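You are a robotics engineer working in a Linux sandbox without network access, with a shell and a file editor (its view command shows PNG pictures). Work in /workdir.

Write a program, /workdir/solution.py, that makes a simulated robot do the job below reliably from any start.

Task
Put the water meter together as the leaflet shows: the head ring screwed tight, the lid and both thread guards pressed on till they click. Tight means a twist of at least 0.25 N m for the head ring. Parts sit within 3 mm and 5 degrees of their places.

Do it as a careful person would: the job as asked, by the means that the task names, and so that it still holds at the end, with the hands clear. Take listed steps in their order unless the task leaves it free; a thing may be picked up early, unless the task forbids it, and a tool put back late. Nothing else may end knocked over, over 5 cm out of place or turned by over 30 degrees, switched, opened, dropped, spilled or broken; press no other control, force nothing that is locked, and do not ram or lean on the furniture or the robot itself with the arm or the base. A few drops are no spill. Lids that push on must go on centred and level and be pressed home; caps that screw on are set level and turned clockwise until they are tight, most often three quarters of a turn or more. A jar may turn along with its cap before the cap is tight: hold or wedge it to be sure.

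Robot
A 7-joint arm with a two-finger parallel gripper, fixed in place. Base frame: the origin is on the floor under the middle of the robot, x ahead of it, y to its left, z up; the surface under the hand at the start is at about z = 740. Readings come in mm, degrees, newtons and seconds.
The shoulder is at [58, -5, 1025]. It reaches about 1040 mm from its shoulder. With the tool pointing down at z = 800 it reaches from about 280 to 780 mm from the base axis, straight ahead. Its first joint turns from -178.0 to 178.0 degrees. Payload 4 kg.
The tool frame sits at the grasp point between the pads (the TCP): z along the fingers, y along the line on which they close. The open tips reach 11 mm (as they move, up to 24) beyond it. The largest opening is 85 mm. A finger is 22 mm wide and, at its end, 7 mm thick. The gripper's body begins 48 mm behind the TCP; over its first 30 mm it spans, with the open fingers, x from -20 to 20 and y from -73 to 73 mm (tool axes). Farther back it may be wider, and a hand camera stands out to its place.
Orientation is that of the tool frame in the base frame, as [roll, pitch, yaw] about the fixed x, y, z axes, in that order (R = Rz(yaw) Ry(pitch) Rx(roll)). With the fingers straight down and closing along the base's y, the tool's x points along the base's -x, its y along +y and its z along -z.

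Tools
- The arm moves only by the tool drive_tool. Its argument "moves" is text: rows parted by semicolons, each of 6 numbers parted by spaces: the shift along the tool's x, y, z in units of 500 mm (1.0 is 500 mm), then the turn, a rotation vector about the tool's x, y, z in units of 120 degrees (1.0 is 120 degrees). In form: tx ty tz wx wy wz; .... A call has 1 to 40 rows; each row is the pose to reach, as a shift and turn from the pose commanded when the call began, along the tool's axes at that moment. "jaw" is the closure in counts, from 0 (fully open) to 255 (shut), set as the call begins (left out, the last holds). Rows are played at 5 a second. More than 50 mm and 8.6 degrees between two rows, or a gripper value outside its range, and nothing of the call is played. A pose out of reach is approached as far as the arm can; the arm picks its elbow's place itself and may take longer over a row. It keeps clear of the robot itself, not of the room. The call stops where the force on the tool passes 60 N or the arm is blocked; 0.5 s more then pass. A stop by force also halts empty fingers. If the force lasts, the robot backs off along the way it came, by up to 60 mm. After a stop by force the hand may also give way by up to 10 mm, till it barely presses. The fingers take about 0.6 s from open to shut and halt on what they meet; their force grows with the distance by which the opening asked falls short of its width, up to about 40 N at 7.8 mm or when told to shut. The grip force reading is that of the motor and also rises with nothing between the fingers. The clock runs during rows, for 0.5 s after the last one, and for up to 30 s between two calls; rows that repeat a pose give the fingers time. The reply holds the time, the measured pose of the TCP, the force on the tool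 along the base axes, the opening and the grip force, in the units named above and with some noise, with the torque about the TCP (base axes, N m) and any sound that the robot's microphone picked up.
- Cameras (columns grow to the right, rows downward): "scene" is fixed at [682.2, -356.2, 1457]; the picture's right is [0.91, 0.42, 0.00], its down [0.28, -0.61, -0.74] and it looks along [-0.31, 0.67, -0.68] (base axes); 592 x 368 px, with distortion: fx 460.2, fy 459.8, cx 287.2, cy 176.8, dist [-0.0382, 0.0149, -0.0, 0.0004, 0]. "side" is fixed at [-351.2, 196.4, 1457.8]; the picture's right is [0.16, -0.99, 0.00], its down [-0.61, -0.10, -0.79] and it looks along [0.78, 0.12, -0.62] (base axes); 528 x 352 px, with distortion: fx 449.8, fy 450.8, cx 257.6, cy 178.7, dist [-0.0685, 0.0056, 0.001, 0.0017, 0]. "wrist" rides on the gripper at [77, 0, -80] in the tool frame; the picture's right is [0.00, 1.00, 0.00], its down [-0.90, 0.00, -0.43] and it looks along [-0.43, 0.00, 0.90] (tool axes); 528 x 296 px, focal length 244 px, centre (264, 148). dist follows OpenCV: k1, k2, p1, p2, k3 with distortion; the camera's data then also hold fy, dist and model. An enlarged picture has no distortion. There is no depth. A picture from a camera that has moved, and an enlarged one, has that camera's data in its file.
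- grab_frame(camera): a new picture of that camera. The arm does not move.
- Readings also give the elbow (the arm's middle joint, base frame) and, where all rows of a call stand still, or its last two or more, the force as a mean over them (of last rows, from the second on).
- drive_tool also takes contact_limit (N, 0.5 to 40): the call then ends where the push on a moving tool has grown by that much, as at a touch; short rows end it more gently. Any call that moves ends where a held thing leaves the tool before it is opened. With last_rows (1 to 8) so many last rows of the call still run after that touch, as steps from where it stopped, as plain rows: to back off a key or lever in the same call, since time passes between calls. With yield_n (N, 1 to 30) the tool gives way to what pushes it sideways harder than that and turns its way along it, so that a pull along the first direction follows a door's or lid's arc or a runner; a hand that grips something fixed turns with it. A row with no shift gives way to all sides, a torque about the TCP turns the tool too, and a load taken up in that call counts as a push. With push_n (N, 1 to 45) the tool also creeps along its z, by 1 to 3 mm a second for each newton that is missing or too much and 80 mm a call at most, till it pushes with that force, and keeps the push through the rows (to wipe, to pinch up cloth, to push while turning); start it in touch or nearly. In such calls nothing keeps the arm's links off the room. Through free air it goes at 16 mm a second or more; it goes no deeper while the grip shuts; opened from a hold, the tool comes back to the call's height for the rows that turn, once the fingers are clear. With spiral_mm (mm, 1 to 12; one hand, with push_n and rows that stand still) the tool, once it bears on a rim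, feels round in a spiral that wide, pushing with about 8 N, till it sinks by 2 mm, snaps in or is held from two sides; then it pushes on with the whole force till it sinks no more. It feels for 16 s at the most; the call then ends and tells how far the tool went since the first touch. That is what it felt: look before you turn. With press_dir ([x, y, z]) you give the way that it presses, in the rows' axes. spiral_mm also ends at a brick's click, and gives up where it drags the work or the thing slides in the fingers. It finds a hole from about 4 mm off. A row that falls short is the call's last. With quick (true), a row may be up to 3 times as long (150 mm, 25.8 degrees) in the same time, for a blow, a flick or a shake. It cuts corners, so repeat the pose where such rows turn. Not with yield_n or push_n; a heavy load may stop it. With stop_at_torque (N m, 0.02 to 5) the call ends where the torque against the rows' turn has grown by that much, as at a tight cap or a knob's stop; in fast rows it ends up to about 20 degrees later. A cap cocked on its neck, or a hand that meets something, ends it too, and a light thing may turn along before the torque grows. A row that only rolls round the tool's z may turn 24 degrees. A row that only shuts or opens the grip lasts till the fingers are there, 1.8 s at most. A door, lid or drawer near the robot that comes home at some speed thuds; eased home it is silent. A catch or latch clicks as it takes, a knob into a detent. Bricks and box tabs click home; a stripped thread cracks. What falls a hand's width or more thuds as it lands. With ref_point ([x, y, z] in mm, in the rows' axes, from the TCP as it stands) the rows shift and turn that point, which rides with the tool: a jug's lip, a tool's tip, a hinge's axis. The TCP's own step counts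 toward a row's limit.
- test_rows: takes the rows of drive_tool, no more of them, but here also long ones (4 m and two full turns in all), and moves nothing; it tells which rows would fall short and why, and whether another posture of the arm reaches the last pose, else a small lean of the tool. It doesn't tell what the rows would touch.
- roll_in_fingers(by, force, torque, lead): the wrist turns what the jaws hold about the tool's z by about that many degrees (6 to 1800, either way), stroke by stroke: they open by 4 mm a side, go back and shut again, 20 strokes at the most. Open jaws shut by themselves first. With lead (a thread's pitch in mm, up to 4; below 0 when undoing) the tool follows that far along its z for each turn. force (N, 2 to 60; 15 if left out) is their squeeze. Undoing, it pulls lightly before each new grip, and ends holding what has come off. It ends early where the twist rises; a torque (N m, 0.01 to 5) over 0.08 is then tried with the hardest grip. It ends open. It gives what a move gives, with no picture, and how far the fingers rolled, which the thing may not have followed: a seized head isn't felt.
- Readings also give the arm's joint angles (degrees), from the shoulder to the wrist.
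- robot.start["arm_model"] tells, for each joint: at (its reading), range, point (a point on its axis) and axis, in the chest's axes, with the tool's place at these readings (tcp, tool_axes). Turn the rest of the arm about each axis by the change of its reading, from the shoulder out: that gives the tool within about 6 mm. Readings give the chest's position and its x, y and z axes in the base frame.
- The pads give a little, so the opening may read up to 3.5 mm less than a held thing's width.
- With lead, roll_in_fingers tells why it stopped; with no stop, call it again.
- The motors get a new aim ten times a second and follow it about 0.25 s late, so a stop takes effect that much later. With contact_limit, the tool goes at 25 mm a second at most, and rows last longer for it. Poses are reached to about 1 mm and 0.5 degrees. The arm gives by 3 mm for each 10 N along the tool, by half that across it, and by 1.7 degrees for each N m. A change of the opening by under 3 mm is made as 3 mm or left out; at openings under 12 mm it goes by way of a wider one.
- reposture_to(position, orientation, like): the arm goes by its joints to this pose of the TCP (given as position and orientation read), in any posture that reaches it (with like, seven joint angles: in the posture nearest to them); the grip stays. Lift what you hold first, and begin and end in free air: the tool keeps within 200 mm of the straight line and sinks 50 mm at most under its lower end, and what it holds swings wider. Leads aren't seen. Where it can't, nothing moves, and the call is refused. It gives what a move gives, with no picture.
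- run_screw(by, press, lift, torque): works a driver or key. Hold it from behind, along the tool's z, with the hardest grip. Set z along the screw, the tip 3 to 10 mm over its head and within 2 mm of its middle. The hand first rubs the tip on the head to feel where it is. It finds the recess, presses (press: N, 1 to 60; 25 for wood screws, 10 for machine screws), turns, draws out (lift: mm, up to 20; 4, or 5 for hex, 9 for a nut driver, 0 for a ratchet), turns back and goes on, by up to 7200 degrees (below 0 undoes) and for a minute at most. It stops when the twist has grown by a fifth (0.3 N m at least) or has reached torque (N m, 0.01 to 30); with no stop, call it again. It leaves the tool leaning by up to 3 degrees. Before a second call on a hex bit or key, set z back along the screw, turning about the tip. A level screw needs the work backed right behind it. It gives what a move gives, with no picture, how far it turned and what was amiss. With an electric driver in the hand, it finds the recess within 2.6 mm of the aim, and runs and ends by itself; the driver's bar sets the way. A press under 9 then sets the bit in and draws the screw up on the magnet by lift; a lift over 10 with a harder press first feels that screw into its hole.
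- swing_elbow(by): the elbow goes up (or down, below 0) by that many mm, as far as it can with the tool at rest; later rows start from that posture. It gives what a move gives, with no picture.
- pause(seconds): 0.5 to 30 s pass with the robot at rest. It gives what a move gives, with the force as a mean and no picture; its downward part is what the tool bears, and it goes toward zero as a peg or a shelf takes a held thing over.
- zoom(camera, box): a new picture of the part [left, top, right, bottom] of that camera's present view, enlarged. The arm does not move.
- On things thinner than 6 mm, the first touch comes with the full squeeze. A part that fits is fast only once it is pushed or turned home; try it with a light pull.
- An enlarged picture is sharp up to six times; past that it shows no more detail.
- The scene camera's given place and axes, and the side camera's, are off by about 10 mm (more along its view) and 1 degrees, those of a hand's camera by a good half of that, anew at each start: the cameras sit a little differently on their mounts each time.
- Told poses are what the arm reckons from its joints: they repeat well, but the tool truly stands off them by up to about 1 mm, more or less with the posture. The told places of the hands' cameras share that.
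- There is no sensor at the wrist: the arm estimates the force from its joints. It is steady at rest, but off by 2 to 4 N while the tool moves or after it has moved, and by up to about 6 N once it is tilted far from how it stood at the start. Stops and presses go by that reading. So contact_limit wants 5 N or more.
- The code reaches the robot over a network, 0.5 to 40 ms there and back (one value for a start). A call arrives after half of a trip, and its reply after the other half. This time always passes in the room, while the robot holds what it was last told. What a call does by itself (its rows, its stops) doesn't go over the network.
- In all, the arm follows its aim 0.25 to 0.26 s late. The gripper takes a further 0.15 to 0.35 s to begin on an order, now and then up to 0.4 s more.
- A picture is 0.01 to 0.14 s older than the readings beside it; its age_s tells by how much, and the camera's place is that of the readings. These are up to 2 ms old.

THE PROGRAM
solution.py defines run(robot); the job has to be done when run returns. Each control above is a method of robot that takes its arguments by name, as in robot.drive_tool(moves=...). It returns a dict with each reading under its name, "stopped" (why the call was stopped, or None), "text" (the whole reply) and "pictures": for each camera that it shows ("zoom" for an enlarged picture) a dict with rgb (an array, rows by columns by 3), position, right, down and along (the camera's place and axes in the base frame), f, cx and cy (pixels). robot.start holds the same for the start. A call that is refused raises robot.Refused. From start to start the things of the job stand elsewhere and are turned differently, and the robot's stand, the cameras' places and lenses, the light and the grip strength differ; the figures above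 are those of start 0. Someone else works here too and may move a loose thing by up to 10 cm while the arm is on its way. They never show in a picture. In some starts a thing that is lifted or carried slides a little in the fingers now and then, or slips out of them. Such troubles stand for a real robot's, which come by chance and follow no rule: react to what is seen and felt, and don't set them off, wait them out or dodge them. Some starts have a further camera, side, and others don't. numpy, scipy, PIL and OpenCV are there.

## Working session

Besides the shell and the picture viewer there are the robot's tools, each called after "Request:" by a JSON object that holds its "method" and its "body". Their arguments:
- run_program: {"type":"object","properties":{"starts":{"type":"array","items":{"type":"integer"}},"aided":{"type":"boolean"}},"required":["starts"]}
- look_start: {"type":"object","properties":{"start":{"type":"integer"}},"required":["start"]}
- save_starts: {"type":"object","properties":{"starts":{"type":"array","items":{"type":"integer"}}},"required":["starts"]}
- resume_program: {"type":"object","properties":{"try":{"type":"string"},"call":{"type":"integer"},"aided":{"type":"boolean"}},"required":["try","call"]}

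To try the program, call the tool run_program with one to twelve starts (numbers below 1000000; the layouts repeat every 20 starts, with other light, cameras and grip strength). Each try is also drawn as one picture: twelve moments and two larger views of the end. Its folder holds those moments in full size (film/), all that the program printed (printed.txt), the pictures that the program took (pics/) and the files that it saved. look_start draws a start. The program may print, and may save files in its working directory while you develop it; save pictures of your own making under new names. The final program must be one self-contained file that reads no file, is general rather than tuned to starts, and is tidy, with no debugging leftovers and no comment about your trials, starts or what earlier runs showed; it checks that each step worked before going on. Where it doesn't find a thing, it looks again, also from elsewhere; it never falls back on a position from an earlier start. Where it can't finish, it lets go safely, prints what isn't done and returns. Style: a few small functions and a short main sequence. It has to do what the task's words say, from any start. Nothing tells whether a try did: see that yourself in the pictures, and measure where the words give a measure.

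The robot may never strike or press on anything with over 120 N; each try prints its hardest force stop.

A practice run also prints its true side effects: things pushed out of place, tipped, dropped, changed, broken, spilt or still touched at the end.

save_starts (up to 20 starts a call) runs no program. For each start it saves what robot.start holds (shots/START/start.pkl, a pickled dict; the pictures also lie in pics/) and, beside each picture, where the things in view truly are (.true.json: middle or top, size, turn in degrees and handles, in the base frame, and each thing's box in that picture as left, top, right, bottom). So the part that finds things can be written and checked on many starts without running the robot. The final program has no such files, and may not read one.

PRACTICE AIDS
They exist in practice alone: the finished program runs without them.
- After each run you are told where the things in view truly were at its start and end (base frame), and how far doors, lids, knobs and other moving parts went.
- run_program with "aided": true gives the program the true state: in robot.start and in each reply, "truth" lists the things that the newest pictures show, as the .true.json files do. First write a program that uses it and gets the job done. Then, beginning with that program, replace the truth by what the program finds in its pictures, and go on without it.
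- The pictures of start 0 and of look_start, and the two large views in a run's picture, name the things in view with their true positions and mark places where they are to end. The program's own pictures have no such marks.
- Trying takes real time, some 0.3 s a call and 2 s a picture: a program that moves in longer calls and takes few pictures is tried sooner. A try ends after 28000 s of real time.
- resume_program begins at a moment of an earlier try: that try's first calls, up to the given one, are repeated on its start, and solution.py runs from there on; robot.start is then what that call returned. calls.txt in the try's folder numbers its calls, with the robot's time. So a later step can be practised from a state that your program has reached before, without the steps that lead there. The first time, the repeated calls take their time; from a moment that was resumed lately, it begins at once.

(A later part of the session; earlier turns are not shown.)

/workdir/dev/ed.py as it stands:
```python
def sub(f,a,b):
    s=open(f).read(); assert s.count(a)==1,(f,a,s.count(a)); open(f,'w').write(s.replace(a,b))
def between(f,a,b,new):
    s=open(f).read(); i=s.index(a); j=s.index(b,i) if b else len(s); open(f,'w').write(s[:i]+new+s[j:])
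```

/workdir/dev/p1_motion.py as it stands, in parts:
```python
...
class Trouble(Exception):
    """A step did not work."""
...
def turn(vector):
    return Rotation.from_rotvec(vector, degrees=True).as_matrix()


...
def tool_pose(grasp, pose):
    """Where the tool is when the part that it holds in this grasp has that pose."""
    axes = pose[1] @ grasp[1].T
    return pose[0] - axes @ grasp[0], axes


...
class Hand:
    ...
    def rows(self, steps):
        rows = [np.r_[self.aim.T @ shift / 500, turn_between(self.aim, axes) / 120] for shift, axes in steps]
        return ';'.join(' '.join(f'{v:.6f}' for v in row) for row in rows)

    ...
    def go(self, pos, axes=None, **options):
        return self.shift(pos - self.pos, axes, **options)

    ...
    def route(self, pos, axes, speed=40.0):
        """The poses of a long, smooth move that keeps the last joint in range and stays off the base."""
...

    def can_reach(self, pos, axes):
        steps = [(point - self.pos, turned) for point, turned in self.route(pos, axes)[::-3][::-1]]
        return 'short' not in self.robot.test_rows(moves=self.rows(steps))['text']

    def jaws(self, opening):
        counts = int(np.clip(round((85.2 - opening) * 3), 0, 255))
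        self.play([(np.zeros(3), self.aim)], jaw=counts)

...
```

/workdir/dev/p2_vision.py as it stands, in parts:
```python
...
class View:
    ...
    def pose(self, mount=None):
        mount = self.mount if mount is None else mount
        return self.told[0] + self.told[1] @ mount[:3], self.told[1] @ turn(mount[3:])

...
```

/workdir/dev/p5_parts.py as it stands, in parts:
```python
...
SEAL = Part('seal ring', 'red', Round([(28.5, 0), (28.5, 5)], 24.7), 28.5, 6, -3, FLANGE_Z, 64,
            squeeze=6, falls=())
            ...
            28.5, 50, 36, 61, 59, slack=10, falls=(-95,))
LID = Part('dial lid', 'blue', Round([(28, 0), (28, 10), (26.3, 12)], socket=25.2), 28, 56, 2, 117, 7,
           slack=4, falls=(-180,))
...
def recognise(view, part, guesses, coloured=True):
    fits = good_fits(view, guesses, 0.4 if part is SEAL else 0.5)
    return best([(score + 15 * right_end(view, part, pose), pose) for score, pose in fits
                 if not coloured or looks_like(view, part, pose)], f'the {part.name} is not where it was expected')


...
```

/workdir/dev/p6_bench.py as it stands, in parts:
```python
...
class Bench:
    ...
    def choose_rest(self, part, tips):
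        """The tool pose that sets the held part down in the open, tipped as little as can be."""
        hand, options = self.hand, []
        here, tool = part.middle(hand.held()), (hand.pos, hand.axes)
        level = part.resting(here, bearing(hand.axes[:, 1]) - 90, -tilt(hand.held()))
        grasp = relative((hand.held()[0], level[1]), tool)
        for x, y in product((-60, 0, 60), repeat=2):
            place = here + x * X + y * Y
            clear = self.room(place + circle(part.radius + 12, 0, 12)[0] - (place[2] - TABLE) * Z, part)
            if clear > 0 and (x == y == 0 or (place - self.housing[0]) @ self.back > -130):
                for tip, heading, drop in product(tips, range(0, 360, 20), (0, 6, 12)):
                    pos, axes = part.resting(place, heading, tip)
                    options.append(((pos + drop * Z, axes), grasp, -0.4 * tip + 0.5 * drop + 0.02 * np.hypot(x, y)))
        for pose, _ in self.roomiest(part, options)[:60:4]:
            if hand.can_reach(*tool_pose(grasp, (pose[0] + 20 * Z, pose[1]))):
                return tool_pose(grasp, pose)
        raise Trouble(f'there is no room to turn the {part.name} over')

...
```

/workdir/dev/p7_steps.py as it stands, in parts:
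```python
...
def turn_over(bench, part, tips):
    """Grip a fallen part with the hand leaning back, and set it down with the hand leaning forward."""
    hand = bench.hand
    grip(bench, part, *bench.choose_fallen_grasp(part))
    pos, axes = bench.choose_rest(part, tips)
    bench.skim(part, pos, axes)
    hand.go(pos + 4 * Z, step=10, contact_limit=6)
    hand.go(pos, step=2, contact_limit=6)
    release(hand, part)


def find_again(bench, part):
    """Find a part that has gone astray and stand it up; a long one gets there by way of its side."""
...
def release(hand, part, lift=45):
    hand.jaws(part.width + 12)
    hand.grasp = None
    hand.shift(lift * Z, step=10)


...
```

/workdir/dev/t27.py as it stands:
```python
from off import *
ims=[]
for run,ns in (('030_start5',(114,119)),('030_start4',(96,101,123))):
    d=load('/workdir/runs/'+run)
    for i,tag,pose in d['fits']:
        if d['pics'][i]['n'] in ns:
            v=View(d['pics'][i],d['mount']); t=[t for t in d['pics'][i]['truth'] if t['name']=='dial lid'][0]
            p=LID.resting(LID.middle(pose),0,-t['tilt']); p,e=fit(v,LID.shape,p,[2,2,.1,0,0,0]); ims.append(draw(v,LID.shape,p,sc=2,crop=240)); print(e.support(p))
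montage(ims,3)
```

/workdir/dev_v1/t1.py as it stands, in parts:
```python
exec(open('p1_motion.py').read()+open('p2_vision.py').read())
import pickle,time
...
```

View /workdir/tmp/a.png

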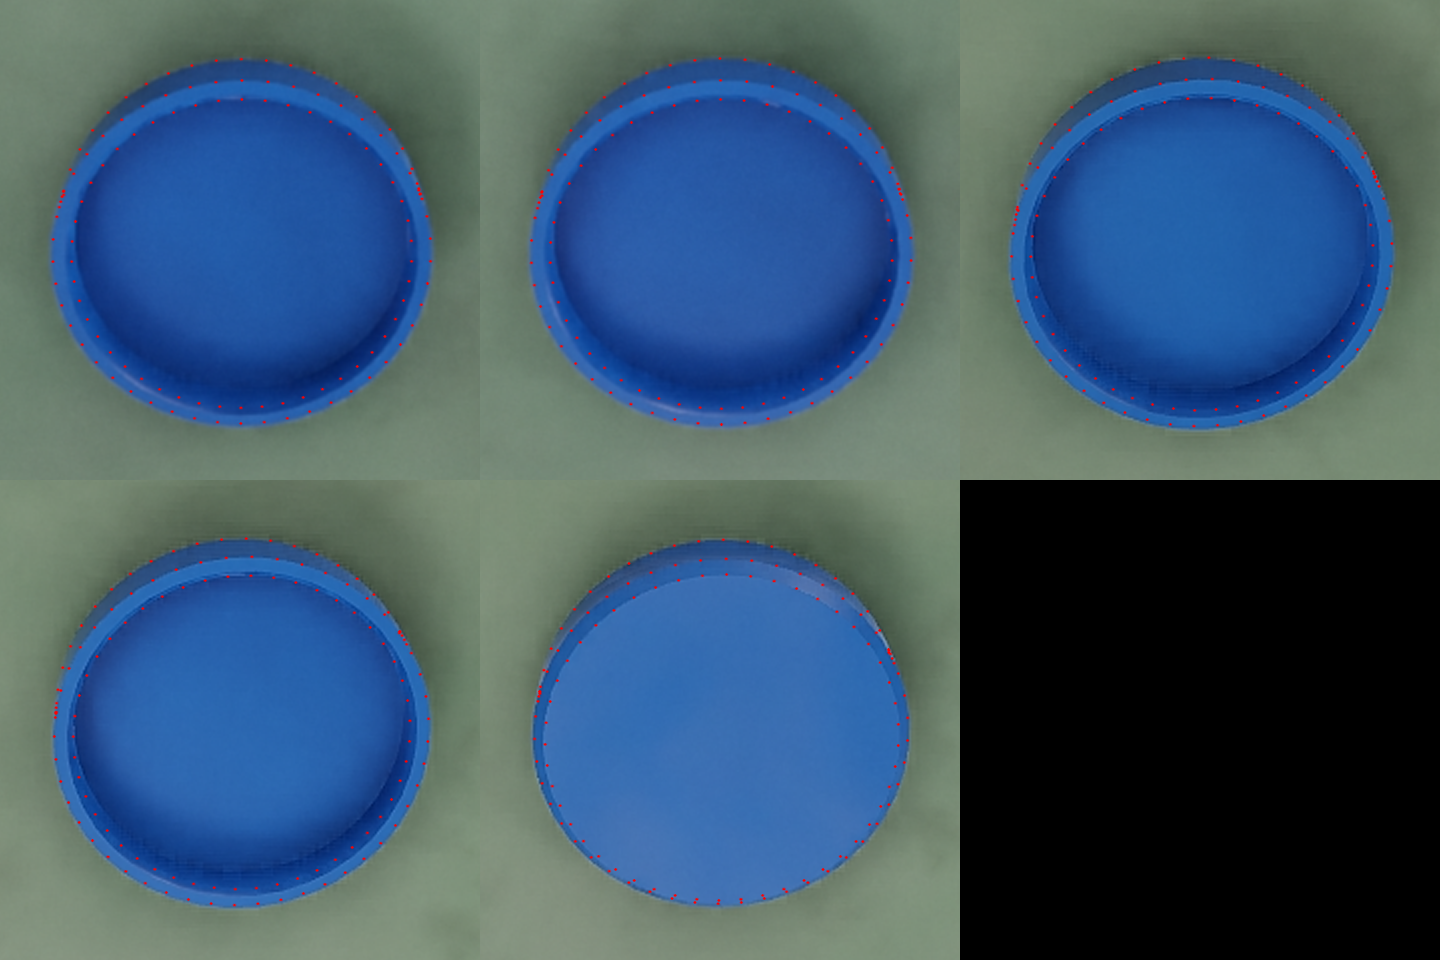

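```bash
cd /workdir/dev; python3 - <<'E'
from ed import *
sub('p5_parts.py',"socket=25.2","socket=25.9")
sub('p5_parts.py',"0.4 if part is SEAL else 0.5","0.5 if coloured and part is not SEAL else 0.4")
between('p1_motion.py','    def can_reach','    def jaws','''    def can_reach(self, pos, axes):
        """Whether the arm can come down to this pose, with a little to spare."""
        path = self.route(pos + 25 * Z, axes)[::-3][::-1] + [(pos - 8 * Z, axes @ turn(a * Z)) for a in (-8, 8)]
        steps = [(point - self.pos, turned) for point, turned in path]
        return 'short' not in self.robot.test_rows(moves=self.rows(steps))['text']

''')
sub('p6_bench.py','''            if hand.can_reach(*tool_pose(grasp, (pose[0] + 20 * Z, pose[1]))):''','''            if hand.can_reach(*tool_pose(grasp, pose)):''')
sub('p6_bench.py',"options)[:60:4]","options)[:150:3]")
sub('p7_steps.py','''    hand.go(pos, step=2, contact_limit=6)
    release(hand, part)
''','''    hand.go(pos, step=2, contact_limit=6)
    if hand.pos[2] > pos[2] + 6:
        raise Trouble(f'the {part.name} can not be set down')
    release(hand, part)
''')
E
python3 t27.py; ./build.sh x_log.py; cat > sm.sh <<'E'
#!/bin/bash
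# summary of troubles: sm.sh RUN
for r in /workdir/runs/$1_*; do echo "## ${r##*_}"; grep -E "TROUBLE|Error|seal_is_down False|left the tool|== turn_over|pop" $r/log.txt | sed -E 's/ O\[.* op/ op/; s/ J\[.*left the tool.*/ LEFT/; s/is not where it was expected/NOT THERE/' | grep -v "slipped out" | cut -c1-130; done
E
chmod +x sm.sh
```

```text
0.72
0.72
0.656
0.696
0.608
1389 ../solution.py
```

Request:
{"method": "run_program", "body": {"starts": [6,11,13,15,16,17,18,19], "aided": true}}

```text
start 6: the program ran to its end; ended at 619 s after 373 calls; force stops 0; side effects: none; picture: runs/031_start6/film.png
truly, at the start (base frame, mm): sieve basket middle [272.0, 452.0, 752.0], turned 142.0 degrees; measuring cup middle [396.0, 416.0, 755.0], turned 177.0 degrees; impeller middle [351.0, 713.0, 763.0], turned 151.0 degrees; bearing plate middle [486.0, 596.0, 747.0], turned 103.0 degrees; dial register middle [369.0, 590.0, 752.0], turned 53.0 degrees; seal ring middle [527.0, 336.0, 752.0], turned -45.0 degrees; head ring middle [638.0, 445.0, 771.0], turned -64.0 degrees; dial lid middle [586.0, 537.0, 746.0], turned -156.0 degrees; thread guard middle [354.0, 453.0, 756.0], turned -119.0 degrees; thread guard middle [448.0, 366.0, 756.0], turned -115.0 degrees
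truly, at the end (base frame, mm): sieve basket middle [488.0, 502.0, 804.0], turned 167.0 degrees; measuring cup middle [488.0, 502.0, 810.0], turned -158.0 degrees; impeller middle [488.0, 503.0, 821.0], turned -147.0 degrees; bearing plate middle [488.0, 503.0, 828.0], turned 4.0 degrees; dial register middle [488.0, 502.0, 847.0], turned 79.0 degrees; seal ring middle [488.0, 502.0, 798.0], turned 56.0 degrees; head ring middle [488.0, 502.0, 832.0], turned -6.0 degrees; dial lid middle [488.0, 502.0, 863.0], turned -29.0 degrees; thread guard middle [445.0, 545.0, 777.0], turned 45.0 degrees; thread guard middle [531.0, 459.0, 777.0], turned 47.0 degrees; leaflet middle [664.0, 703.0, 873.0], turned -48.0 degrees
truly, parts that move: brown mailer right inner wall turns from 90 (shut) to 0 (open) degrees: 0 at the start, 0 to 0 on the way, 0 at the end; brown mailer right wall top turns from 90 (shut) to 0 (open) degrees: 0 at the start, 0 to 0 on the way, 0 at the end; brown mailer right back ear turns from 90 (shut) to 0 (open) degrees: 0 at the start, 0 to 0 on the way, 0 at the end; brown mailer right outer wall turns from 90 (shut) to 0 (open) degrees: -0 at the start, -0 to -0 on the way, -0 at the end

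start 11: the program ran to its end; ended at 684 s after 422 calls; force stops 0; side effects: none; picture: runs/031_start11/film.png
truly, at the start (base frame, mm): sieve basket middle [299.0, 723.0, 752.0], turned -150.0 degrees; measuring cup middle [269.0, 566.0, 755.0], turned -95.0 degrees; impeller middle [590.0, 494.0, 763.0], turned -36.0 degrees; bearing plate middle [221.0, 513.0, 747.0], turned 45.0 degrees; dial register middle [625.0, 385.0, 752.0], turned 172.0 degrees; seal ring middle [492.0, 369.0, 752.0], turned -41.0 degrees; head ring middle [418.0, 304.0, 771.0], turned -92.0 degrees; dial lid middle [538.0, 628.0, 746.0], turned -37.0 degrees; thread guard middle [407.0, 468.0, 756.0], turned -137.0 degrees; thread guard middle [333.0, 426.0, 756.0], turned -84.0 degrees
truly, at the end (base frame, mm): sieve basket middle [452.0, 538.0, 804.0], turned -106.0 degrees; impeller middle [453.0, 537.0, 821.0], turned 58.0 degrees; bearing plate middle [453.0, 538.0, 828.0], turned 61.0 degrees; dial register middle [452.0, 537.0, 847.0], turned -133.0 degrees; seal ring middle [453.0, 538.0, 798.0], turned -65.0 degrees; head ring middle [453.0, 537.0, 832.0], turned -51.0 degrees; dial lid middle [453.0, 537.0, 863.0], turned 75.0 degrees; thread guard middle [495.0, 495.0, 777.0], turned 23.0 degrees; thread guard middle [410.0, 580.0, 777.0], turned -117.0 degrees; leaflet middle [641.0, 771.0, 873.0], turned -46.0 degrees
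truly, parts that move: brown mailer right inner wall turns from 90 (shut) to 0 (open) degrees: 0 at the start, 0 to 0 on the way, 0 at the end; brown mailer right wall top turns from 90 (shut) to 0 (open) degrees: 0 at the start, 0 to 0 on the way, 0 at the end; brown mailer right back ear turns from 90 (shut) to 0 (open) degrees: 0 at the start, 0 to 0 on the way, 0 at the end; brown mailer right outer wall turns from 90 (shut) to 0 (open) degrees: -0 at the start, -0 to -0 on the way, -0 at the end; brown mailer right lid wing turns from 90 (shut) to 0 (open) degrees: 0 at the start, 0 to 0 on the way, 0 at the end

start 13: the program ran to its end; ended at 570 s after 350 calls; force stops 0; side effects: none; picture: runs/031_start13/film.png
truly, at the start (base frame, mm): sieve basket middle [559.0, 358.0, 752.0], turned -107.0 degrees; measuring cup middle [440.0, 496.0, 755.0], turned -137.0 degrees; impeller middle [411.0, 121.0, 763.0], turned -56.0 degrees; bearing plate middle [246.0, 351.0, 747.0], turned -45.0 degrees; dial register middle [191.0, 424.0, 752.0], turned -143.0 degrees; seal ring middle [456.0, 195.0, 752.0], turned -45.0 degrees; head ring middle [542.0, 242.0, 771.0], turned -159.0 degrees; dial lid middle [501.0, 456.0, 746.0], turned -55.0 degrees; thread guard middle [247.0, 277.0, 756.0], turned -71.0 degrees; thread guard middle [310.0, 258.0, 756.0], turned -93.0 degrees
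truly, at the end (base frame, mm): sieve basket middle [417.0, 361.0, 804.0], turned -52.0 degrees; measuring cup middle [417.0, 361.0, 810.0], turned -102.0 degrees; impeller middle [417.0, 361.0, 821.0], turned 6.0 degrees; bearing plate middle [417.0, 361.0, 828.0], turned -20.0 degrees; dial register middle [417.0, 360.0, 847.0], turned -125.0 degrees; seal ring middle [417.0, 361.0, 798.0], turned 42.0 degrees; head ring middle [417.0, 361.0, 832.0], turned -93.0 degrees; dial lid middle [417.0, 361.0, 863.0], turned -10.0 degrees; thread guard middle [374.0, 404.0, 777.0], turned 46.0 degrees; thread guard middle [460.0, 318.0, 777.0], turned 51.0 degrees; leaflet middle [582.0, 622.0, 873.0], turned -42.0 degrees
truly, parts that move: brown mailer right inner wall turns from 90 (shut) to 0 (open) degrees: 0 at the start, 0 to 0 on the way, 0 at the end; brown mailer right wall top turns from 90 (shut) to 0 (open) degrees: 0 at the start, 0 to 0 on the way, 0 at the end

start 15: the program ran to its end; ended at 636 s after 387 calls; force stops 0; side effects: none; picture: runs/031_start15/film.png
truly, at the start (base frame, mm): sieve basket middle [185.0, 468.0, 752.0], turned 7.0 degrees; measuring cup middle [246.0, 649.0, 755.0], turned -128.0 degrees; impeller middle [351.0, 442.0, 763.0], turned -20.0 degrees; bearing plate middle [303.0, 587.0, 747.0], turned 18.0 degrees; dial register middle [375.0, 559.0, 752.0], turned 70.0 degrees; seal ring middle [492.0, 301.0, 752.0], turned -48.0 degrees; head ring middle [456.0, 591.0, 771.0], turned -40.0 degrees; dial lid middle [551.0, 414.0, 746.0], turned 41.0 degrees; thread guard middle [327.0, 338.0, 756.0], turned -119.0 degrees; thread guard middle [396.0, 319.0, 756.0], turned -119.0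 degrees
truly, at the end (base frame, mm): sieve basket middle [452.0, 467.0, 804.0], turned 22.0 degrees; measuring cup middle [453.0, 467.0, 810.0], turned -113.0 degrees; impeller middle [453.0, 467.0, 821.0], turned 7.0 degrees; bearing plate middle [453.0, 467.0, 828.0], turned 44.0 degrees; dial register middle [453.0, 467.0, 847.0], turned 45.0 degrees; seal ring middle [453.0, 467.0, 798.0], turned -121.0 degrees; head ring middle [452.0, 467.0, 832.0], turned 11.0 degrees; dial lid middle [452.0, 467.0, 863.0], turned 156.0 degrees; thread guard middle [410.0, 510.0, 777.0], turned -137.0 degrees; thread guard middle [495.0, 424.0, 777.0], turned 51.0 degrees; leaflet middle [645.0, 639.0, 873.0], turned -44.0 degrees
truly, parts that move: brown mailer right inner wall turns from 90 (shut) to 0 (open) degrees: 0 at the start, 0 to 0 on the way, 0 at the end; brown mailer right wall top turns from 90 (shut) to 0 (open) degrees: 0 at the start, 0 to 0 on the way, 0 at the end; brown mailer right outer wall turns from 90 (shut) to 0 (open) degrees: -0 at the start, -0 to -0 on the way, -0 at the end; brown mailer right back ear turns from 90 (shut) to 0 (open) degrees: 0 at the start, 0 to 0 on the way, 0 at the end

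start 16: the program ran to its end; ended at 583 s after 351 calls; force stops 0; side effects: none; picture: runs/031_start16/film.png
truly, at the start (base frame, mm): sieve basket middle [502.0, 441.0, 752.0], turned 25.0 degrees; measuring cup middle [439.0, 410.0, 755.0], turned 30.0 degrees; impeller middle [391.0, 590.0, 763.0], turned -75.0 degrees; bearing plate middle [248.0, 422.0, 747.0], turned -8.0 degrees; dial register middle [376.0, 445.0, 752.0], turned 124.0 degrees; seal ring middle [562.0, 159.0, 752.0], turned -45.0 degrees; head ring middle [619.0, 73.0, 771.0], turned -120.0 degrees; dial lid middle [682.0, 322.0, 746.0], turned 166.0 degrees; thread guard middle [334.0, 362.0, 756.0], turned -87.0 degrees; thread guard middle [379.0, 247.0, 756.0], turned -130.0 degrees; scrap tray middle [831.0, -53.0, 754.0], turned -45.0 degrees
truly, at the end (base frame, mm): sieve basket middle [523.0, 326.0, 804.0], turned 89.0 degrees; measuring cup middle [524.0, 326.0, 810.0], turned 65.0 degrees; impeller middle [524.0, 325.0, 821.0], turned -44.0 degrees; bearing plate middle [524.0, 325.0, 828.0], turned 17.0 degrees; dial register middle [524.0, 326.0, 847.0], turned 159.0 degrees; seal ring middle [523.0, 325.0, 798.0], turned 47.0 degrees; head ring middle [523.0, 325.0, 832.0], turned -36.0 degrees; dial lid middle [523.0, 325.0, 863.0], turned -129.0 degrees; thread guard middle [480.0, 368.0, 777.0], turned -135.0 degrees; thread guard middle [566.0, 283.0, 777.0], turned 45.0 degrees; leaflet middle [806.0, 453.0, 873.0], turned -37.0 degrees
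truly, parts that move: brown mailer right inner wall turns from 90 (shut) to 0 (open) degrees: 0 at the start, 0 to 0 on the way, 0 at the end; brown mailer right wall top turns from 90 (shut) to 0 (open) degrees: 0 at the start, 0 to 0 on the way, 0 at the end; brown mailer right lid wing turns from 90 (shut) to 0 (open) degrees: 0 at the start, 0 to 0 on the way, 0 at the end; brown mailer right back ear turns from 90 (shut) to 0 (open) degrees: 0 at the start, 0 to 0 on the way, 0 at the end; brown mailer right outer wall turns from 90 (shut) to 0 (open) degrees: -0 at the start, -0 to -0 on the way, -0 at the end; brown mailer right front ear turns from 90 (shut) to 0 (open) degrees: -0 at the start, -0 to -0 on the way, -0 at the end

start 17: the program ran to its end; ended at 462 s after 328 calls; force stops 0; side effects: none; picture: runs/031_start17/film.png
truly, at the start (base frame, mm): sieve basket middle [194.0, 428.0, 752.0], turned 146.0 degrees; measuring cup middle [282.0, 439.0, 755.0], turned 178.0 degrees; impeller middle [96.0, 420.0, 763.0], turned -99.0 degrees; bearing plate middle [348.0, 479.0, 747.0], turned 25.0 degrees; dial register middle [284.0, 660.0, 752.0], turned 152.0 degrees; seal ring middle [456.0, 194.0, 752.0], turned -45.0 degrees; head ring middle [378.0, 132.0, 771.0], turned -59.0 degrees; dial lid middle [609.0, 141.0, 746.0], turned -16.0 degrees; thread guard middle [226.0, 371.0, 756.0], turned -104.0 degrees; thread guard middle [319.0, 262.0, 756.0], turned -116.0 degrees
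truly, at the end (base frame, mm): sieve basket middle [417.0, 362.0, 810.0], turned 158.0 degrees; measuring cup middle [418.0, 364.0, 815.0], turned -158.0 degrees; impeller middle [418.0, 368.0, 826.0], turned -89.0 degrees; bearing plate middle [419.0, 370.0, 832.0], turned 60.0 degrees; dial register middle [419.0, 376.0, 850.0], turned -151.0 degrees; seal ring middle [416.0, 360.0, 798.0], turned 114.0 degrees; head ring middle [430.0, 206.0, 778.0], turned 72.0 degrees; dial lid middle [609.0, 141.0, 746.0], turned -16.0 degrees; thread guard middle [226.0, 371.0, 756.0], turned -104.0 degrees; thread guard middle [319.0, 262.0, 756.0], turned -116.0 degrees; seal tin middle [21.0, 643.0, 748.0], turned -45.0 degrees; brown mailer right inner wall middle [-55.0, 713.0, 741.0], turned to 0.0 degrees (shut 90.0, open 0.0); brown mailer right wall top middle [-80.0, 738.0, 741.0], turned to 0.0 degrees (shut 90.0, open 0.0)
truly, parts that move: brown mailer right inner wall turns from 90 (shut) to 0 (open) degrees: 0 at the start, 0 to 0 on the way, 0 at the end; brown mailer right wall top turns from 90 (shut) to 0 (open) degrees: 0 at the start, 0 to 0 on the way, 0 at the end; brown mailer right front ear turns from 90 (shut) to 0 (open) degrees: -0 at the start, -0 to -0 on the way, -0 at the end; brown mailer right outer wall turns from 90 (shut) to 0 (open) degrees: -0 at the start, -0 to -0 on the way, -0 at the end; brown mailer right back ear turns from 90 (shut) to 0 (open) degrees: 0 at the start, 0 to 0 on the way, 0 at the end; brown mailer right lid wing turns from 90 (shut) to 0 (open) degrees: 0 at the start, 0 to 0 on the way, 0 at the end
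Stopped, because the head ring is nowhere to be seen. Not fitted: head ring, dial lid, thread guard, second thread guard

start 18: the program ran to its end; ended at 321 s after 245 calls; force stops 0; side effects: none; picture: runs/031_start18/film.png
truly, at the start (base frame, mm): sieve basket middle [164.0, 543.0, 752.0], turned 149.0 degrees; measuring cup middle [492.0, 351.0, 755.0], turned 98.0 degrees; impeller middle [327.0, 343.0, 763.0], turned -91.0 degrees; bearing plate middle [291.0, 442.0, 747.0], turned 34.0 degrees; dial register middle [263.0, 548.0, 752.0], turned 81.0 degrees; seal ring middle [456.0, 265.0, 752.0], turned -45.0 degrees; head ring middle [353.0, 589.0, 771.0], turned 174.0 degrees; dial lid middle [588.0, 368.0, 746.0], turned 167.0 degrees; thread guard middle [251.0, 339.0, 756.0], turned -94.0 degrees; thread guard middle [351.0, 295.0, 756.0], turned -90.0 degrees; seal tin middle [21.0, 714.0, 748.0], turned -45.0 degrees
truly, at the end (base frame, mm): sieve basket middle [417.0, 432.0, 804.0], turned 163.0 degrees; measuring cup middle [417.0, 432.0, 810.0], turned 133.0 degrees; impeller middle [417.0, 431.0, 821.0], turned -44.0 degrees; bearing plate middle [417.0, 432.0, 828.0], turned 59.0 degrees; dial register middle [417.0, 431.0, 847.0], turned 146.0 degrees; seal ring middle [418.0, 431.0, 798.0], turned 55.0 degrees; head ring middle [402.0, 610.0, 768.0], turned 153.0 degrees; dial lid middle [588.0, 368.0, 746.0], turned 167.0 degrees; thread guard middle [251.0, 339.0, 756.0], turned -94.0 degrees; thread guard middle [351.0, 295.0, 756.0], turned -90.0 degrees; leaflet middle [640.0, 608.0, 873.0], turned -51.0 degrees; seal tin middle [21.0, 714.0, 748.0], turned -45.0 degrees
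truly, parts that move: brown mailer right inner wall turns from 90 (shut) to 0 (open) degrees: 0 at the start, 0 to 0 on the way, 0 at the end; brown mailer right wall top turns from 90 (shut) to 0 (open) degrees: 0 at the start, 0 to 0 on the way, 0 at the end; brown mailer right outer wall turns from 90 (shut) to 0 (open) degrees: -0 at the start, -0 to -0 on the way, -0 at the end; brown mailer right front ear turns from 90 (shut) to 0 (open) degrees: -0 at the start, -0 to -0 on the way, -0 at the end; brown mailer right back ear turns from 90 (shut) to 0 (open) degrees: 0 at the start, 0 to 0 on the way, 0 at the end
Stopped, because the head ring is out of reach. Not fitted: head ring, dial lid, thread guard, second thread guard

start 19: the program ran to its end; ended at 597 s after 366 calls; force stops 0; side effects: none; picture: runs/031_start19/film.png
truly, at the start (base frame, mm): sieve basket middle [214.0, 374.0, 752.0], turned -99.0 degrees; measuring cup middle [303.0, 408.0, 755.0], turned -138.0 degrees; impeller middle [529.0, 466.0, 763.0], turned 149.0 degrees; bearing plate middle [361.0, 458.0, 747.0], turned -59.0 degrees; dial register middle [338.0, 568.0, 752.0], turned -51.0 degrees; seal ring middle [491.0, 230.0, 752.0], turned -45.0 degrees; head ring middle [426.0, 160.0, 771.0], turned 149.0 degrees; dial lid middle [607.0, 307.0, 746.0], turned 126.0 degrees; thread guard middle [381.0, 348.0, 756.0], turned -90.0 degrees; thread guard middle [301.0, 308.0, 756.0], turned -84.0 degrees; scrap tray middle [760.0, 18.0, 754.0], turned -45.0 degrees
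truly, at the end (base frame, mm): sieve basket middle [452.0, 396.0, 804.0], turned -75.0 degrees; measuring cup middle [452.0, 396.0, 810.0], turned -102.0 degrees; impeller middle [452.0, 396.0, 821.0], turned -147.0 degrees; bearing plate middle [452.0, 397.0, 828.0], turned -43.0 degrees; dial register middle [452.0, 395.0, 847.0], turned -26.0 degrees; seal ring middle [453.0, 396.0, 798.0], turned 54.0 degrees; head ring middle [452.0, 396.0, 832.0], turned -154.0 degrees; dial lid middle [452.0, 396.0, 863.0], turned -169.0 degrees; thread guard middle [495.0, 353.0, 777.0], turned 45.0 degrees; thread guard middle [410.0, 439.0, 777.0], turned -135.0 degrees; leaflet middle [710.0, 540.0, 873.0], turned -39.0 degrees
truly, parts that move: brown mailer right inner wall turns from 90 (shut) to 0 (open) degrees: 0 at the start, 0 to 0 on the way, 0 at the end; brown mailer right wall top turns from 90 (shut) to 0 (open) degrees: 0 at the start, 0 to 0 on the way, 0 at the end
```

```bash
cd /workdir; ls; ls dev; wc -l dev/p[0-9]*.py
```

```text
--- session 3
impeller has 7 vanes (model added). seal tips must go 3 below foot. seal drop can end cocked (24 deg) on rim.
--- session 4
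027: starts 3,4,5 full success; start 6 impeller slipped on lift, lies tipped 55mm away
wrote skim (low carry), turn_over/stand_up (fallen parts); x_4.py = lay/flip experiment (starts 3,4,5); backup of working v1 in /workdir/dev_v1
__pycache__
dev
dev_v1
pics
runs
shots
solution.py
start0
tmp
base0.py
build.sh
c1.py
ed.py
fit0.py
fl.sh
hook.py
lg.sh
m1.py
m2.py
m3.py
m4.py
m5.py
mont.py
off.py
p1_motion.py
p2_vision.py
p3_fit.py
p4_eye.py
p5_parts.py
p6_bench.py
p7_steps.py
sf.py
sm.sh
state.sh
sx.py
t1.py
t10.py
t11.py
t12.py
t13.py
t2.py
t20.py
t21.py
t22.py
t23.py
t24.py
t25.py
t26.py
t27.py
t3.py
t4.py
t5.py
t6.py
t7.py
t8.py
t9.py
tune.py
x_1.py
x_2.py
x_3.py
x_4.py
x_collect.py
x_lib.py
x_log.py
x_res.py
x_state.py
  226 dev/p1_motion.py
  112 dev/p2_vision.py
  210 dev/p3_fit.py
   93 dev/p4_eye.py
  147 dev/p5_parts.py
  199 dev/p6_bench.py
  326 dev/p7_steps.py
 1313 total
```

```bash
cd /workdir/dev; cat p1*.py p2*.py
```

```text
"""Assemble the water meter: sieve, cup, impeller, plate, register, seal, head ring, lid, guards.

Lengths are in mm and angles in degrees. A pose is a (position, axes) pair in the base frame.
The heading is the compass direction in which the wrist camera looks when the fingers point down.
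"""
from contextlib import suppress
from dataclasses import dataclass, replace
from itertools import product

import cv2
import numpy as np
from scipy.ndimage import map_coordinates, maximum_filter
from scipy.optimize import least_squares
from scipy.spatial.transform import Rotation

X, Y, Z = np.eye(3)
TABLE = 740.0
SHOULDER = np.array([59.0, 0.0, 1025.0])
WRIST_TO_TCP = 310.0
WRIST_RANGE = (265.0, 722.0)  # usable distance from the shoulder to the wrist
CAMERA_IN_TOOL = np.array([77.0, 0.0, -80.0])


class Trouble(Exception):
    """A step did not work."""


class Missing(Trouble):
    """A part can't be found, so trying again is of no use."""


# ---------------------------------------------------------------- geometry

def turn(vector):
    return Rotation.from_rotvec(vector, degrees=True).as_matrix()


def turn_between(axes, other):
    """The rotation vector, in the first frame, that leads to the second."""
    return Rotation.from_matrix(axes.T @ other).as_rotvec(degrees=True)


def unit(v):
    return v / np.linalg.norm(v, axis=-1, keepdims=True)


def length(v):
    return float(np.linalg.norm(v))


def wrap(angle):
    return (angle + 180) % 360 - 180


def compass(angle):
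    return turn(Z * angle)[:, 0]


def bearing(v):
    return float(np.degrees(np.arctan2(v[1], v[0])))


def azimuth(point):
    return bearing(point - SHOULDER)


def at_height(point, z):
    return np.array([point[0], point[1], z])


def swing(a, b):
    """The shortest rotation vector that takes the direction a to b."""
    axis = np.cross(a, b)
    return axis / max(length(axis), 1e-9) * np.degrees(np.arctan2(length(axis), a @ b))


def placed(points, pose):
    return pose[0] + points @ pose[1].T


def moved(pose, change):
    """A pose shifted along and turned about its own axes."""
    return placed(np.array(change[:3]), pose), pose[1] @ turn(change[3:])


def tilt(pose):
    return float(np.degrees(np.arccos(np.clip(pose[1][2, 2], -1, 1))))


def relative(pose, frame):
    return (pose[0] - frame[0]) @ frame[1], frame[1].T @ pose[1]


def tool_pose(grasp, pose):
    """Where the tool is when the part that it holds in this grasp has that pose."""
    axes = pose[1] @ grasp[1].T
    return pose[0] - axes @ grasp[0], axes


def tool_axes(heading, lean=np.zeros(3)):
    return turn(lean) @ turn(Z * heading) @ np.diag([-1.0, 1.0, -1.0])


def heading_and_lean(axes):
    lean = swing(-Z, axes[:, 2])
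    return bearing(-(turn(-lean) @ axes)[:, 0]), lean


def in_reach(pos, axes):
    return WRIST_RANGE[0] < length(pos - axes[:, 2] * WRIST_TO_TCP - SHOULDER) < WRIST_RANGE[1]


def roll_at(point, heading):
    """About where the last joint stands for this heading; 0 is the middle of its range."""
    return wrap(heading - azimuth(point) + 180)


def tip_length(opening):
    """How far the fingertips stand beyond the TCP."""
    return np.sqrt(57.5 ** 2 - (opening / 2 - 5.7) ** 2) - 33.2


# ---------------------------------------------------------------- arm

class Hand:
    """Moves the tool and keeps its latest readings."""

    def __init__(self, robot):
        self.robot = robot
        self.aim = np.eye(3)  # the commanded axes, which rows refer to
        self.grasp = None  # the pose of the held part in the tool frame
        self.snaps = 0  # catches heard to take, less those heard to let go
        self.read(robot.start)

    def read(self, reply):
        self.reply = reply
        self.pos = np.array(reply['position'], float)
        self.axes = Rotation.from_euler('xyz', reply['orientation'], degrees=True).as_matrix()
        self.force = np.array(reply['contact_force'], float)
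        self.opening = reply['opening']
        heard = reply.get('text', '').partition('heard:')[2].split('\n')[0]
        self.snaps += ('snap' in heard or 'click' in heard) - ('pop' in heard)
        if length(turn_between(self.aim, self.axes)) > 0.7:
            self.aim = self.axes
        return reply

    def rows(self, steps):
        rows = [np.r_[self.aim.T @ shift / 500, turn_between(self.aim, axes) / 120] for shift, axes in steps]
        return ';'.join(' '.join(f'{v:.6f}' for v in row) for row in rows)

    def play(self, steps, **options):
        """Run (shift in base axes, tool axes) steps; tell whether the call was stopped."""
        reply = self.robot.drive_tool(moves=self.rows(steps), **options)
        self.aim = steps[-1][1]
        stopped = self.read(reply)['stopped'] or ''
        if 'left the tool' in stopped:
            raise Trouble('a part slipped out of the fingers')
        return bool(stopped)

    def shift(self, offset, axes=None, step=15.0, rest=1, **options):
        """A short straight move. The arm aims at whole millimetres."""
        offset = np.round(offset)
        twist = turn_between(self.aim, self.aim if axes is None else axes)
        count = int(np.clip(np.ceil(max(length(offset) / step, length(twist) / 5)), 1, 38))
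        shares = np.r_[np.arange(1, count + 1) / count, np.ones(rest)]
        return self.play([(offset * s, self.aim @ turn(twist * s)) for s in shares], **options)

    def go(self, pos, axes=None, **options):
        return self.shift(pos - self.pos, axes, **options)

    def settle(self, pos, axes=None):
        """Come as near to a close pose as the arm can."""
        self.go(pos, axes)
        if np.abs(pos - self.pos).max() > 0.6:
            self.go(pos)

    def route(self, pos, axes, speed=40.0):
        """The poses of a long, smooth move that keeps the last joint in range and stays off the base."""
        start, (heading0, lean0), (heading, lean) = self.pos, *map(heading_and_lean, (self.aim, axes))
        roll0 = self.reply['joint angles'][6]
        roll0 += wrap(roll_at(start, heading0) - roll0)
        roll = roll_at(pos, heading)
        sweep = roll - roll0 + wrap(azimuth(pos) - azimuth(start))
        if abs(sweep) > 300 and abs(roll0 + wrap(roll - roll0)) < 190:
            sweep = wrap(sweep)
        need = max(length(pos - start) / speed, np.hypot(sweep, length(lean - lean0)) / 7.5)
        count = int(np.ceil(1.5 * need)) + 1
        nearest = min(330, length((start - SHOULDER)[:2]), length((pos - SHOULDER)[:2]))
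        path = []
        for s in np.arange(1, count + 1) / count:
            s = s * s * (3 - 2 * s)
            point = start + (pos - start) * s
            point += compass(azimuth(point)) * max(0, nearest - length((point - SHOULDER)[:2]))
            path.append((point, tool_axes(heading0 + sweep * s, lean0 + (lean - lean0) * s)))
        return path + path[-1:]

    def follow(self, path):
        turned = sum(length(turn_between(a[1], b[1])) for a, b in zip(path, path[1:]))
        for leg in np.array_split(range(len(path)), np.ceil(max(len(path) / 40, turned / 130))):
            if self.play([(path[row][0] - self.pos, path[row][1]) for row in leg]):
                raise Trouble('the arm was stopped on its way: ' + self.reply['stopped'])
        if length(self.pos - path[-1][0]) > 8:
            raise Trouble('the arm did not reach its place')

    def travel(self, pos, axes):
        self.follow(self.route(pos, axes))

    def can_reach(self, pos, axes):
        """Whether the arm can come down to this pose, with a little to spare."""
        path = self.route(pos + 25 * Z, axes)[::-3][::-1] + [(pos - 8 * Z, axes @ turn(a * Z)) for a in (-8, 8)]
        steps = [(point - self.pos, turned) for point, turned in path]
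        return 'short' not in self.robot.test_rows(moves=self.rows(steps))['text']

    def jaws(self, opening):
        counts = int(np.clip(round((85.2 - opening) * 3), 0, 255))
        self.play([(np.zeros(3), self.aim)], jaw=counts)

    def rise(self, z):
        if self.pos[2] < z - 1:
            self.go(at_height(self.pos, z), step=20)

    def held(self):
        return placed(self.grasp[0], (self.pos, self.axes)), self.axes @ self.grasp[1]

    def hold(self, pose):
        self.grasp = relative(pose, (self.pos, self.axes))


# ---------------------------------------------------------------- pictures

COLOURS = {  # by lightness and by log(R/G) and log(B/G), each less that of the table
    'table': lambda light, r, b: (light > -0.9) & (abs(r) < 0.12) & (abs(b) < 0.15),
    'wood': lambda light, r, b: (r > 0.15) & (r < 0.6) & (b < -0.1) & (b < -0.45 * r),
    'black': lambda light, r, b: (light < -0.6) & (abs(r) < 0.4) & (abs(b) < 0.45),
    'white': lambda light, r, b: (light > -0.55) & (r + b > 0.18) & (r > 0) & (r < 0.3) & (abs(b - 0.2) < 0.17),
    'paper': lambda light, r, b: (light > 0.0) & (r + b > 0.18),
    'blue': lambda light, r, b: (b > 0.3) & (r < 0.0),
    'green': lambda light, r, b: (r < -0.22) & (b < -0.08),
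    'red': lambda light, r, b: (r > 0.35) & (b > -0.42 * r),
    'orange': lambda light, r, b: (r > 0.38) & (b < -0.42 * r) & (b > -7 * (r - 0.28)),
    'gold': lambda light, r, b: (b < -0.22) & (r > -0.02) & (r < 0.6) & (b < -1.1 * r),
    'brass': lambda light, r, b: (r - b > 0.26) & (r > -0.02) & (b < -0.05) & (r < 0.9),
    'yellow': lambda light, r, b: (b < -0.3) & (r > -0.05 + 0.05 * b) & (r < 0.13 - 0.17 * b),
}


class View:
    """A wrist picture. The mount is the camera's true shift and turn from where it is told."""

    def __init__(self, picture, mount):
        self.rgb, self.mount = picture['rgb'], mount
        self.f, self.centre = picture['f'], np.array([picture['cx'], picture['cy']]) - 0.5
        told = np.column_stack([picture[name] for name in ('right', 'down', 'along')])
        self.told = np.array(picture['position'], float), Rotation.from_matrix(told).as_matrix()
        self.smooth = cv2.GaussianBlur(np.sqrt(self.rgb.astype(np.float32) / 255), (0, 0), 1.0)

    def pose(self, mount=None):
        mount = self.mount if mount is None else mount
        return self.told[0] + self.told[1] @ mount[:3], self.told[1] @ turn(mount[3:])

    def project(self, points, mount=None):
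        eye, axes = self.pose(mount)
        seen = (points - eye) @ axes
        return self.f * seen[..., :2] / np.maximum(seen[..., 2:], 1) + self.centre

    def hit(self, pixels, z):
        """Where the rays through these pixels meet a level plane."""
        eye, axes = self.pose()
        flat = (np.asarray(pixels, float) - self.centre) / self.f
        rays = flat @ axes[:, :2].T + axes[:, 2]
        return eye + rays * (z - eye[2]) / rays[..., 2:]

    def sample(self, image, points):
        return map_coordinates(image, self.project(points)[:, ::-1].T, order=1)

    def tones(self):
        logs = np.log(cv2.GaussianBlur(self.rgb.astype(np.float32), (0, 0), 0.6) + 8)
        return np.dstack([logs[..., 1], logs[..., 0] - logs[..., 1], logs[..., 2] - logs[..., 1]])

    def table_tone(self):
        tones = self.tones()
        light, r, b = tones.transpose(2, 0, 1)
        greenish = (r + b < -0.12) & (abs(r + 0.1) < 0.15) & (b > -0.4) & (light > 4)
        if greenish.sum() < 200:
            return np.array([4.9, -0.12, -0.19])
        return np.median(tones[greenish & (r + b <= np.median((r + b)[greenish]))], axis=0)

    def mask(self, colour):
        if not hasattr(self, 'relative'):
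            self.relative = (self.tones() - self.table_tone()).transpose(2, 0, 1)
        return COLOURS[colour](*self.relative).astype(np.float32)


class Plan:
    """A square of a level plane, on which a picture is seen as from straight above."""

    def __init__(self, view, middle, half, cell):
        steps = np.arange(-half, half + cell, cell)
        self.points = middle + steps[None, :, None] * X + steps[:, None, None] * Y
        self.pixels = view.project(self.points).astype(np.float32)
        self.cell = cell

    def draw(self, image):
        return cv2.remap(image, self.pixels, None, cv2.INTER_LINEAR)

    def offsets(self, half):
        steps = np.arange(-(half // self.cell), half // self.cell + 1) * self.cell
        return np.meshgrid(steps, steps)

    @staticmethod
    def mean(layer, region):
        return cv2.filter2D(layer, -1, region.astype(np.float32) / region.sum())

    def peaks(self, score, least):
        best = (score == maximum_filter(score, int(30 / self.cell))) & (score > least)
        return sorted(zip(*np.nonzero(best)), key=lambda cell: -score[cell])


def spot_housings(view, middle, half):
    """Brass discs with a pipe on either side, as (score, pose), the best first."""
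    plan = Plan(view, at_height(middle, TABLE + 42), half, 2.5)
    brass = plan.draw(view.mask('brass'))
    x, y = plan.offsets(82)
    body = np.hypot(x, y) - 28
    disc = plan.mean(brass, body < -3)
    rows, columns = np.nonzero(disc > 0.7)
    if not len(rows):
        return []
    crop = np.s_[max(rows.min() - 35, 0):rows.max() + 35, max(columns.min() - 35, 0):columns.max() + 35]
    scores, angles = [], range(0, 180, 6)
    for angle in angles:
        along, across = np.tensordot(turn(Z * angle)[:2, :2].T, [x, y], 1)
        gap = np.minimum(body, np.maximum(abs(along) - 66, abs(across) - 14))
        pipes = [plan.mean(brass[crop], (gap < -1) & (side * along > 36)) for side in (1, -1)]
        scores.append(np.minimum(*pipes) * disc[crop] - plan.mean(brass[crop], (gap > 3) & (gap < 14)))
    score, best = np.max(scores, axis=0), np.argmax(scores, axis=0)
    return [(score[cell], (at_height(plan.points[crop][cell], TABLE), turn(Z * angles[best[cell]])))
            for cell in plan.peaks(score, 0.4)]
```

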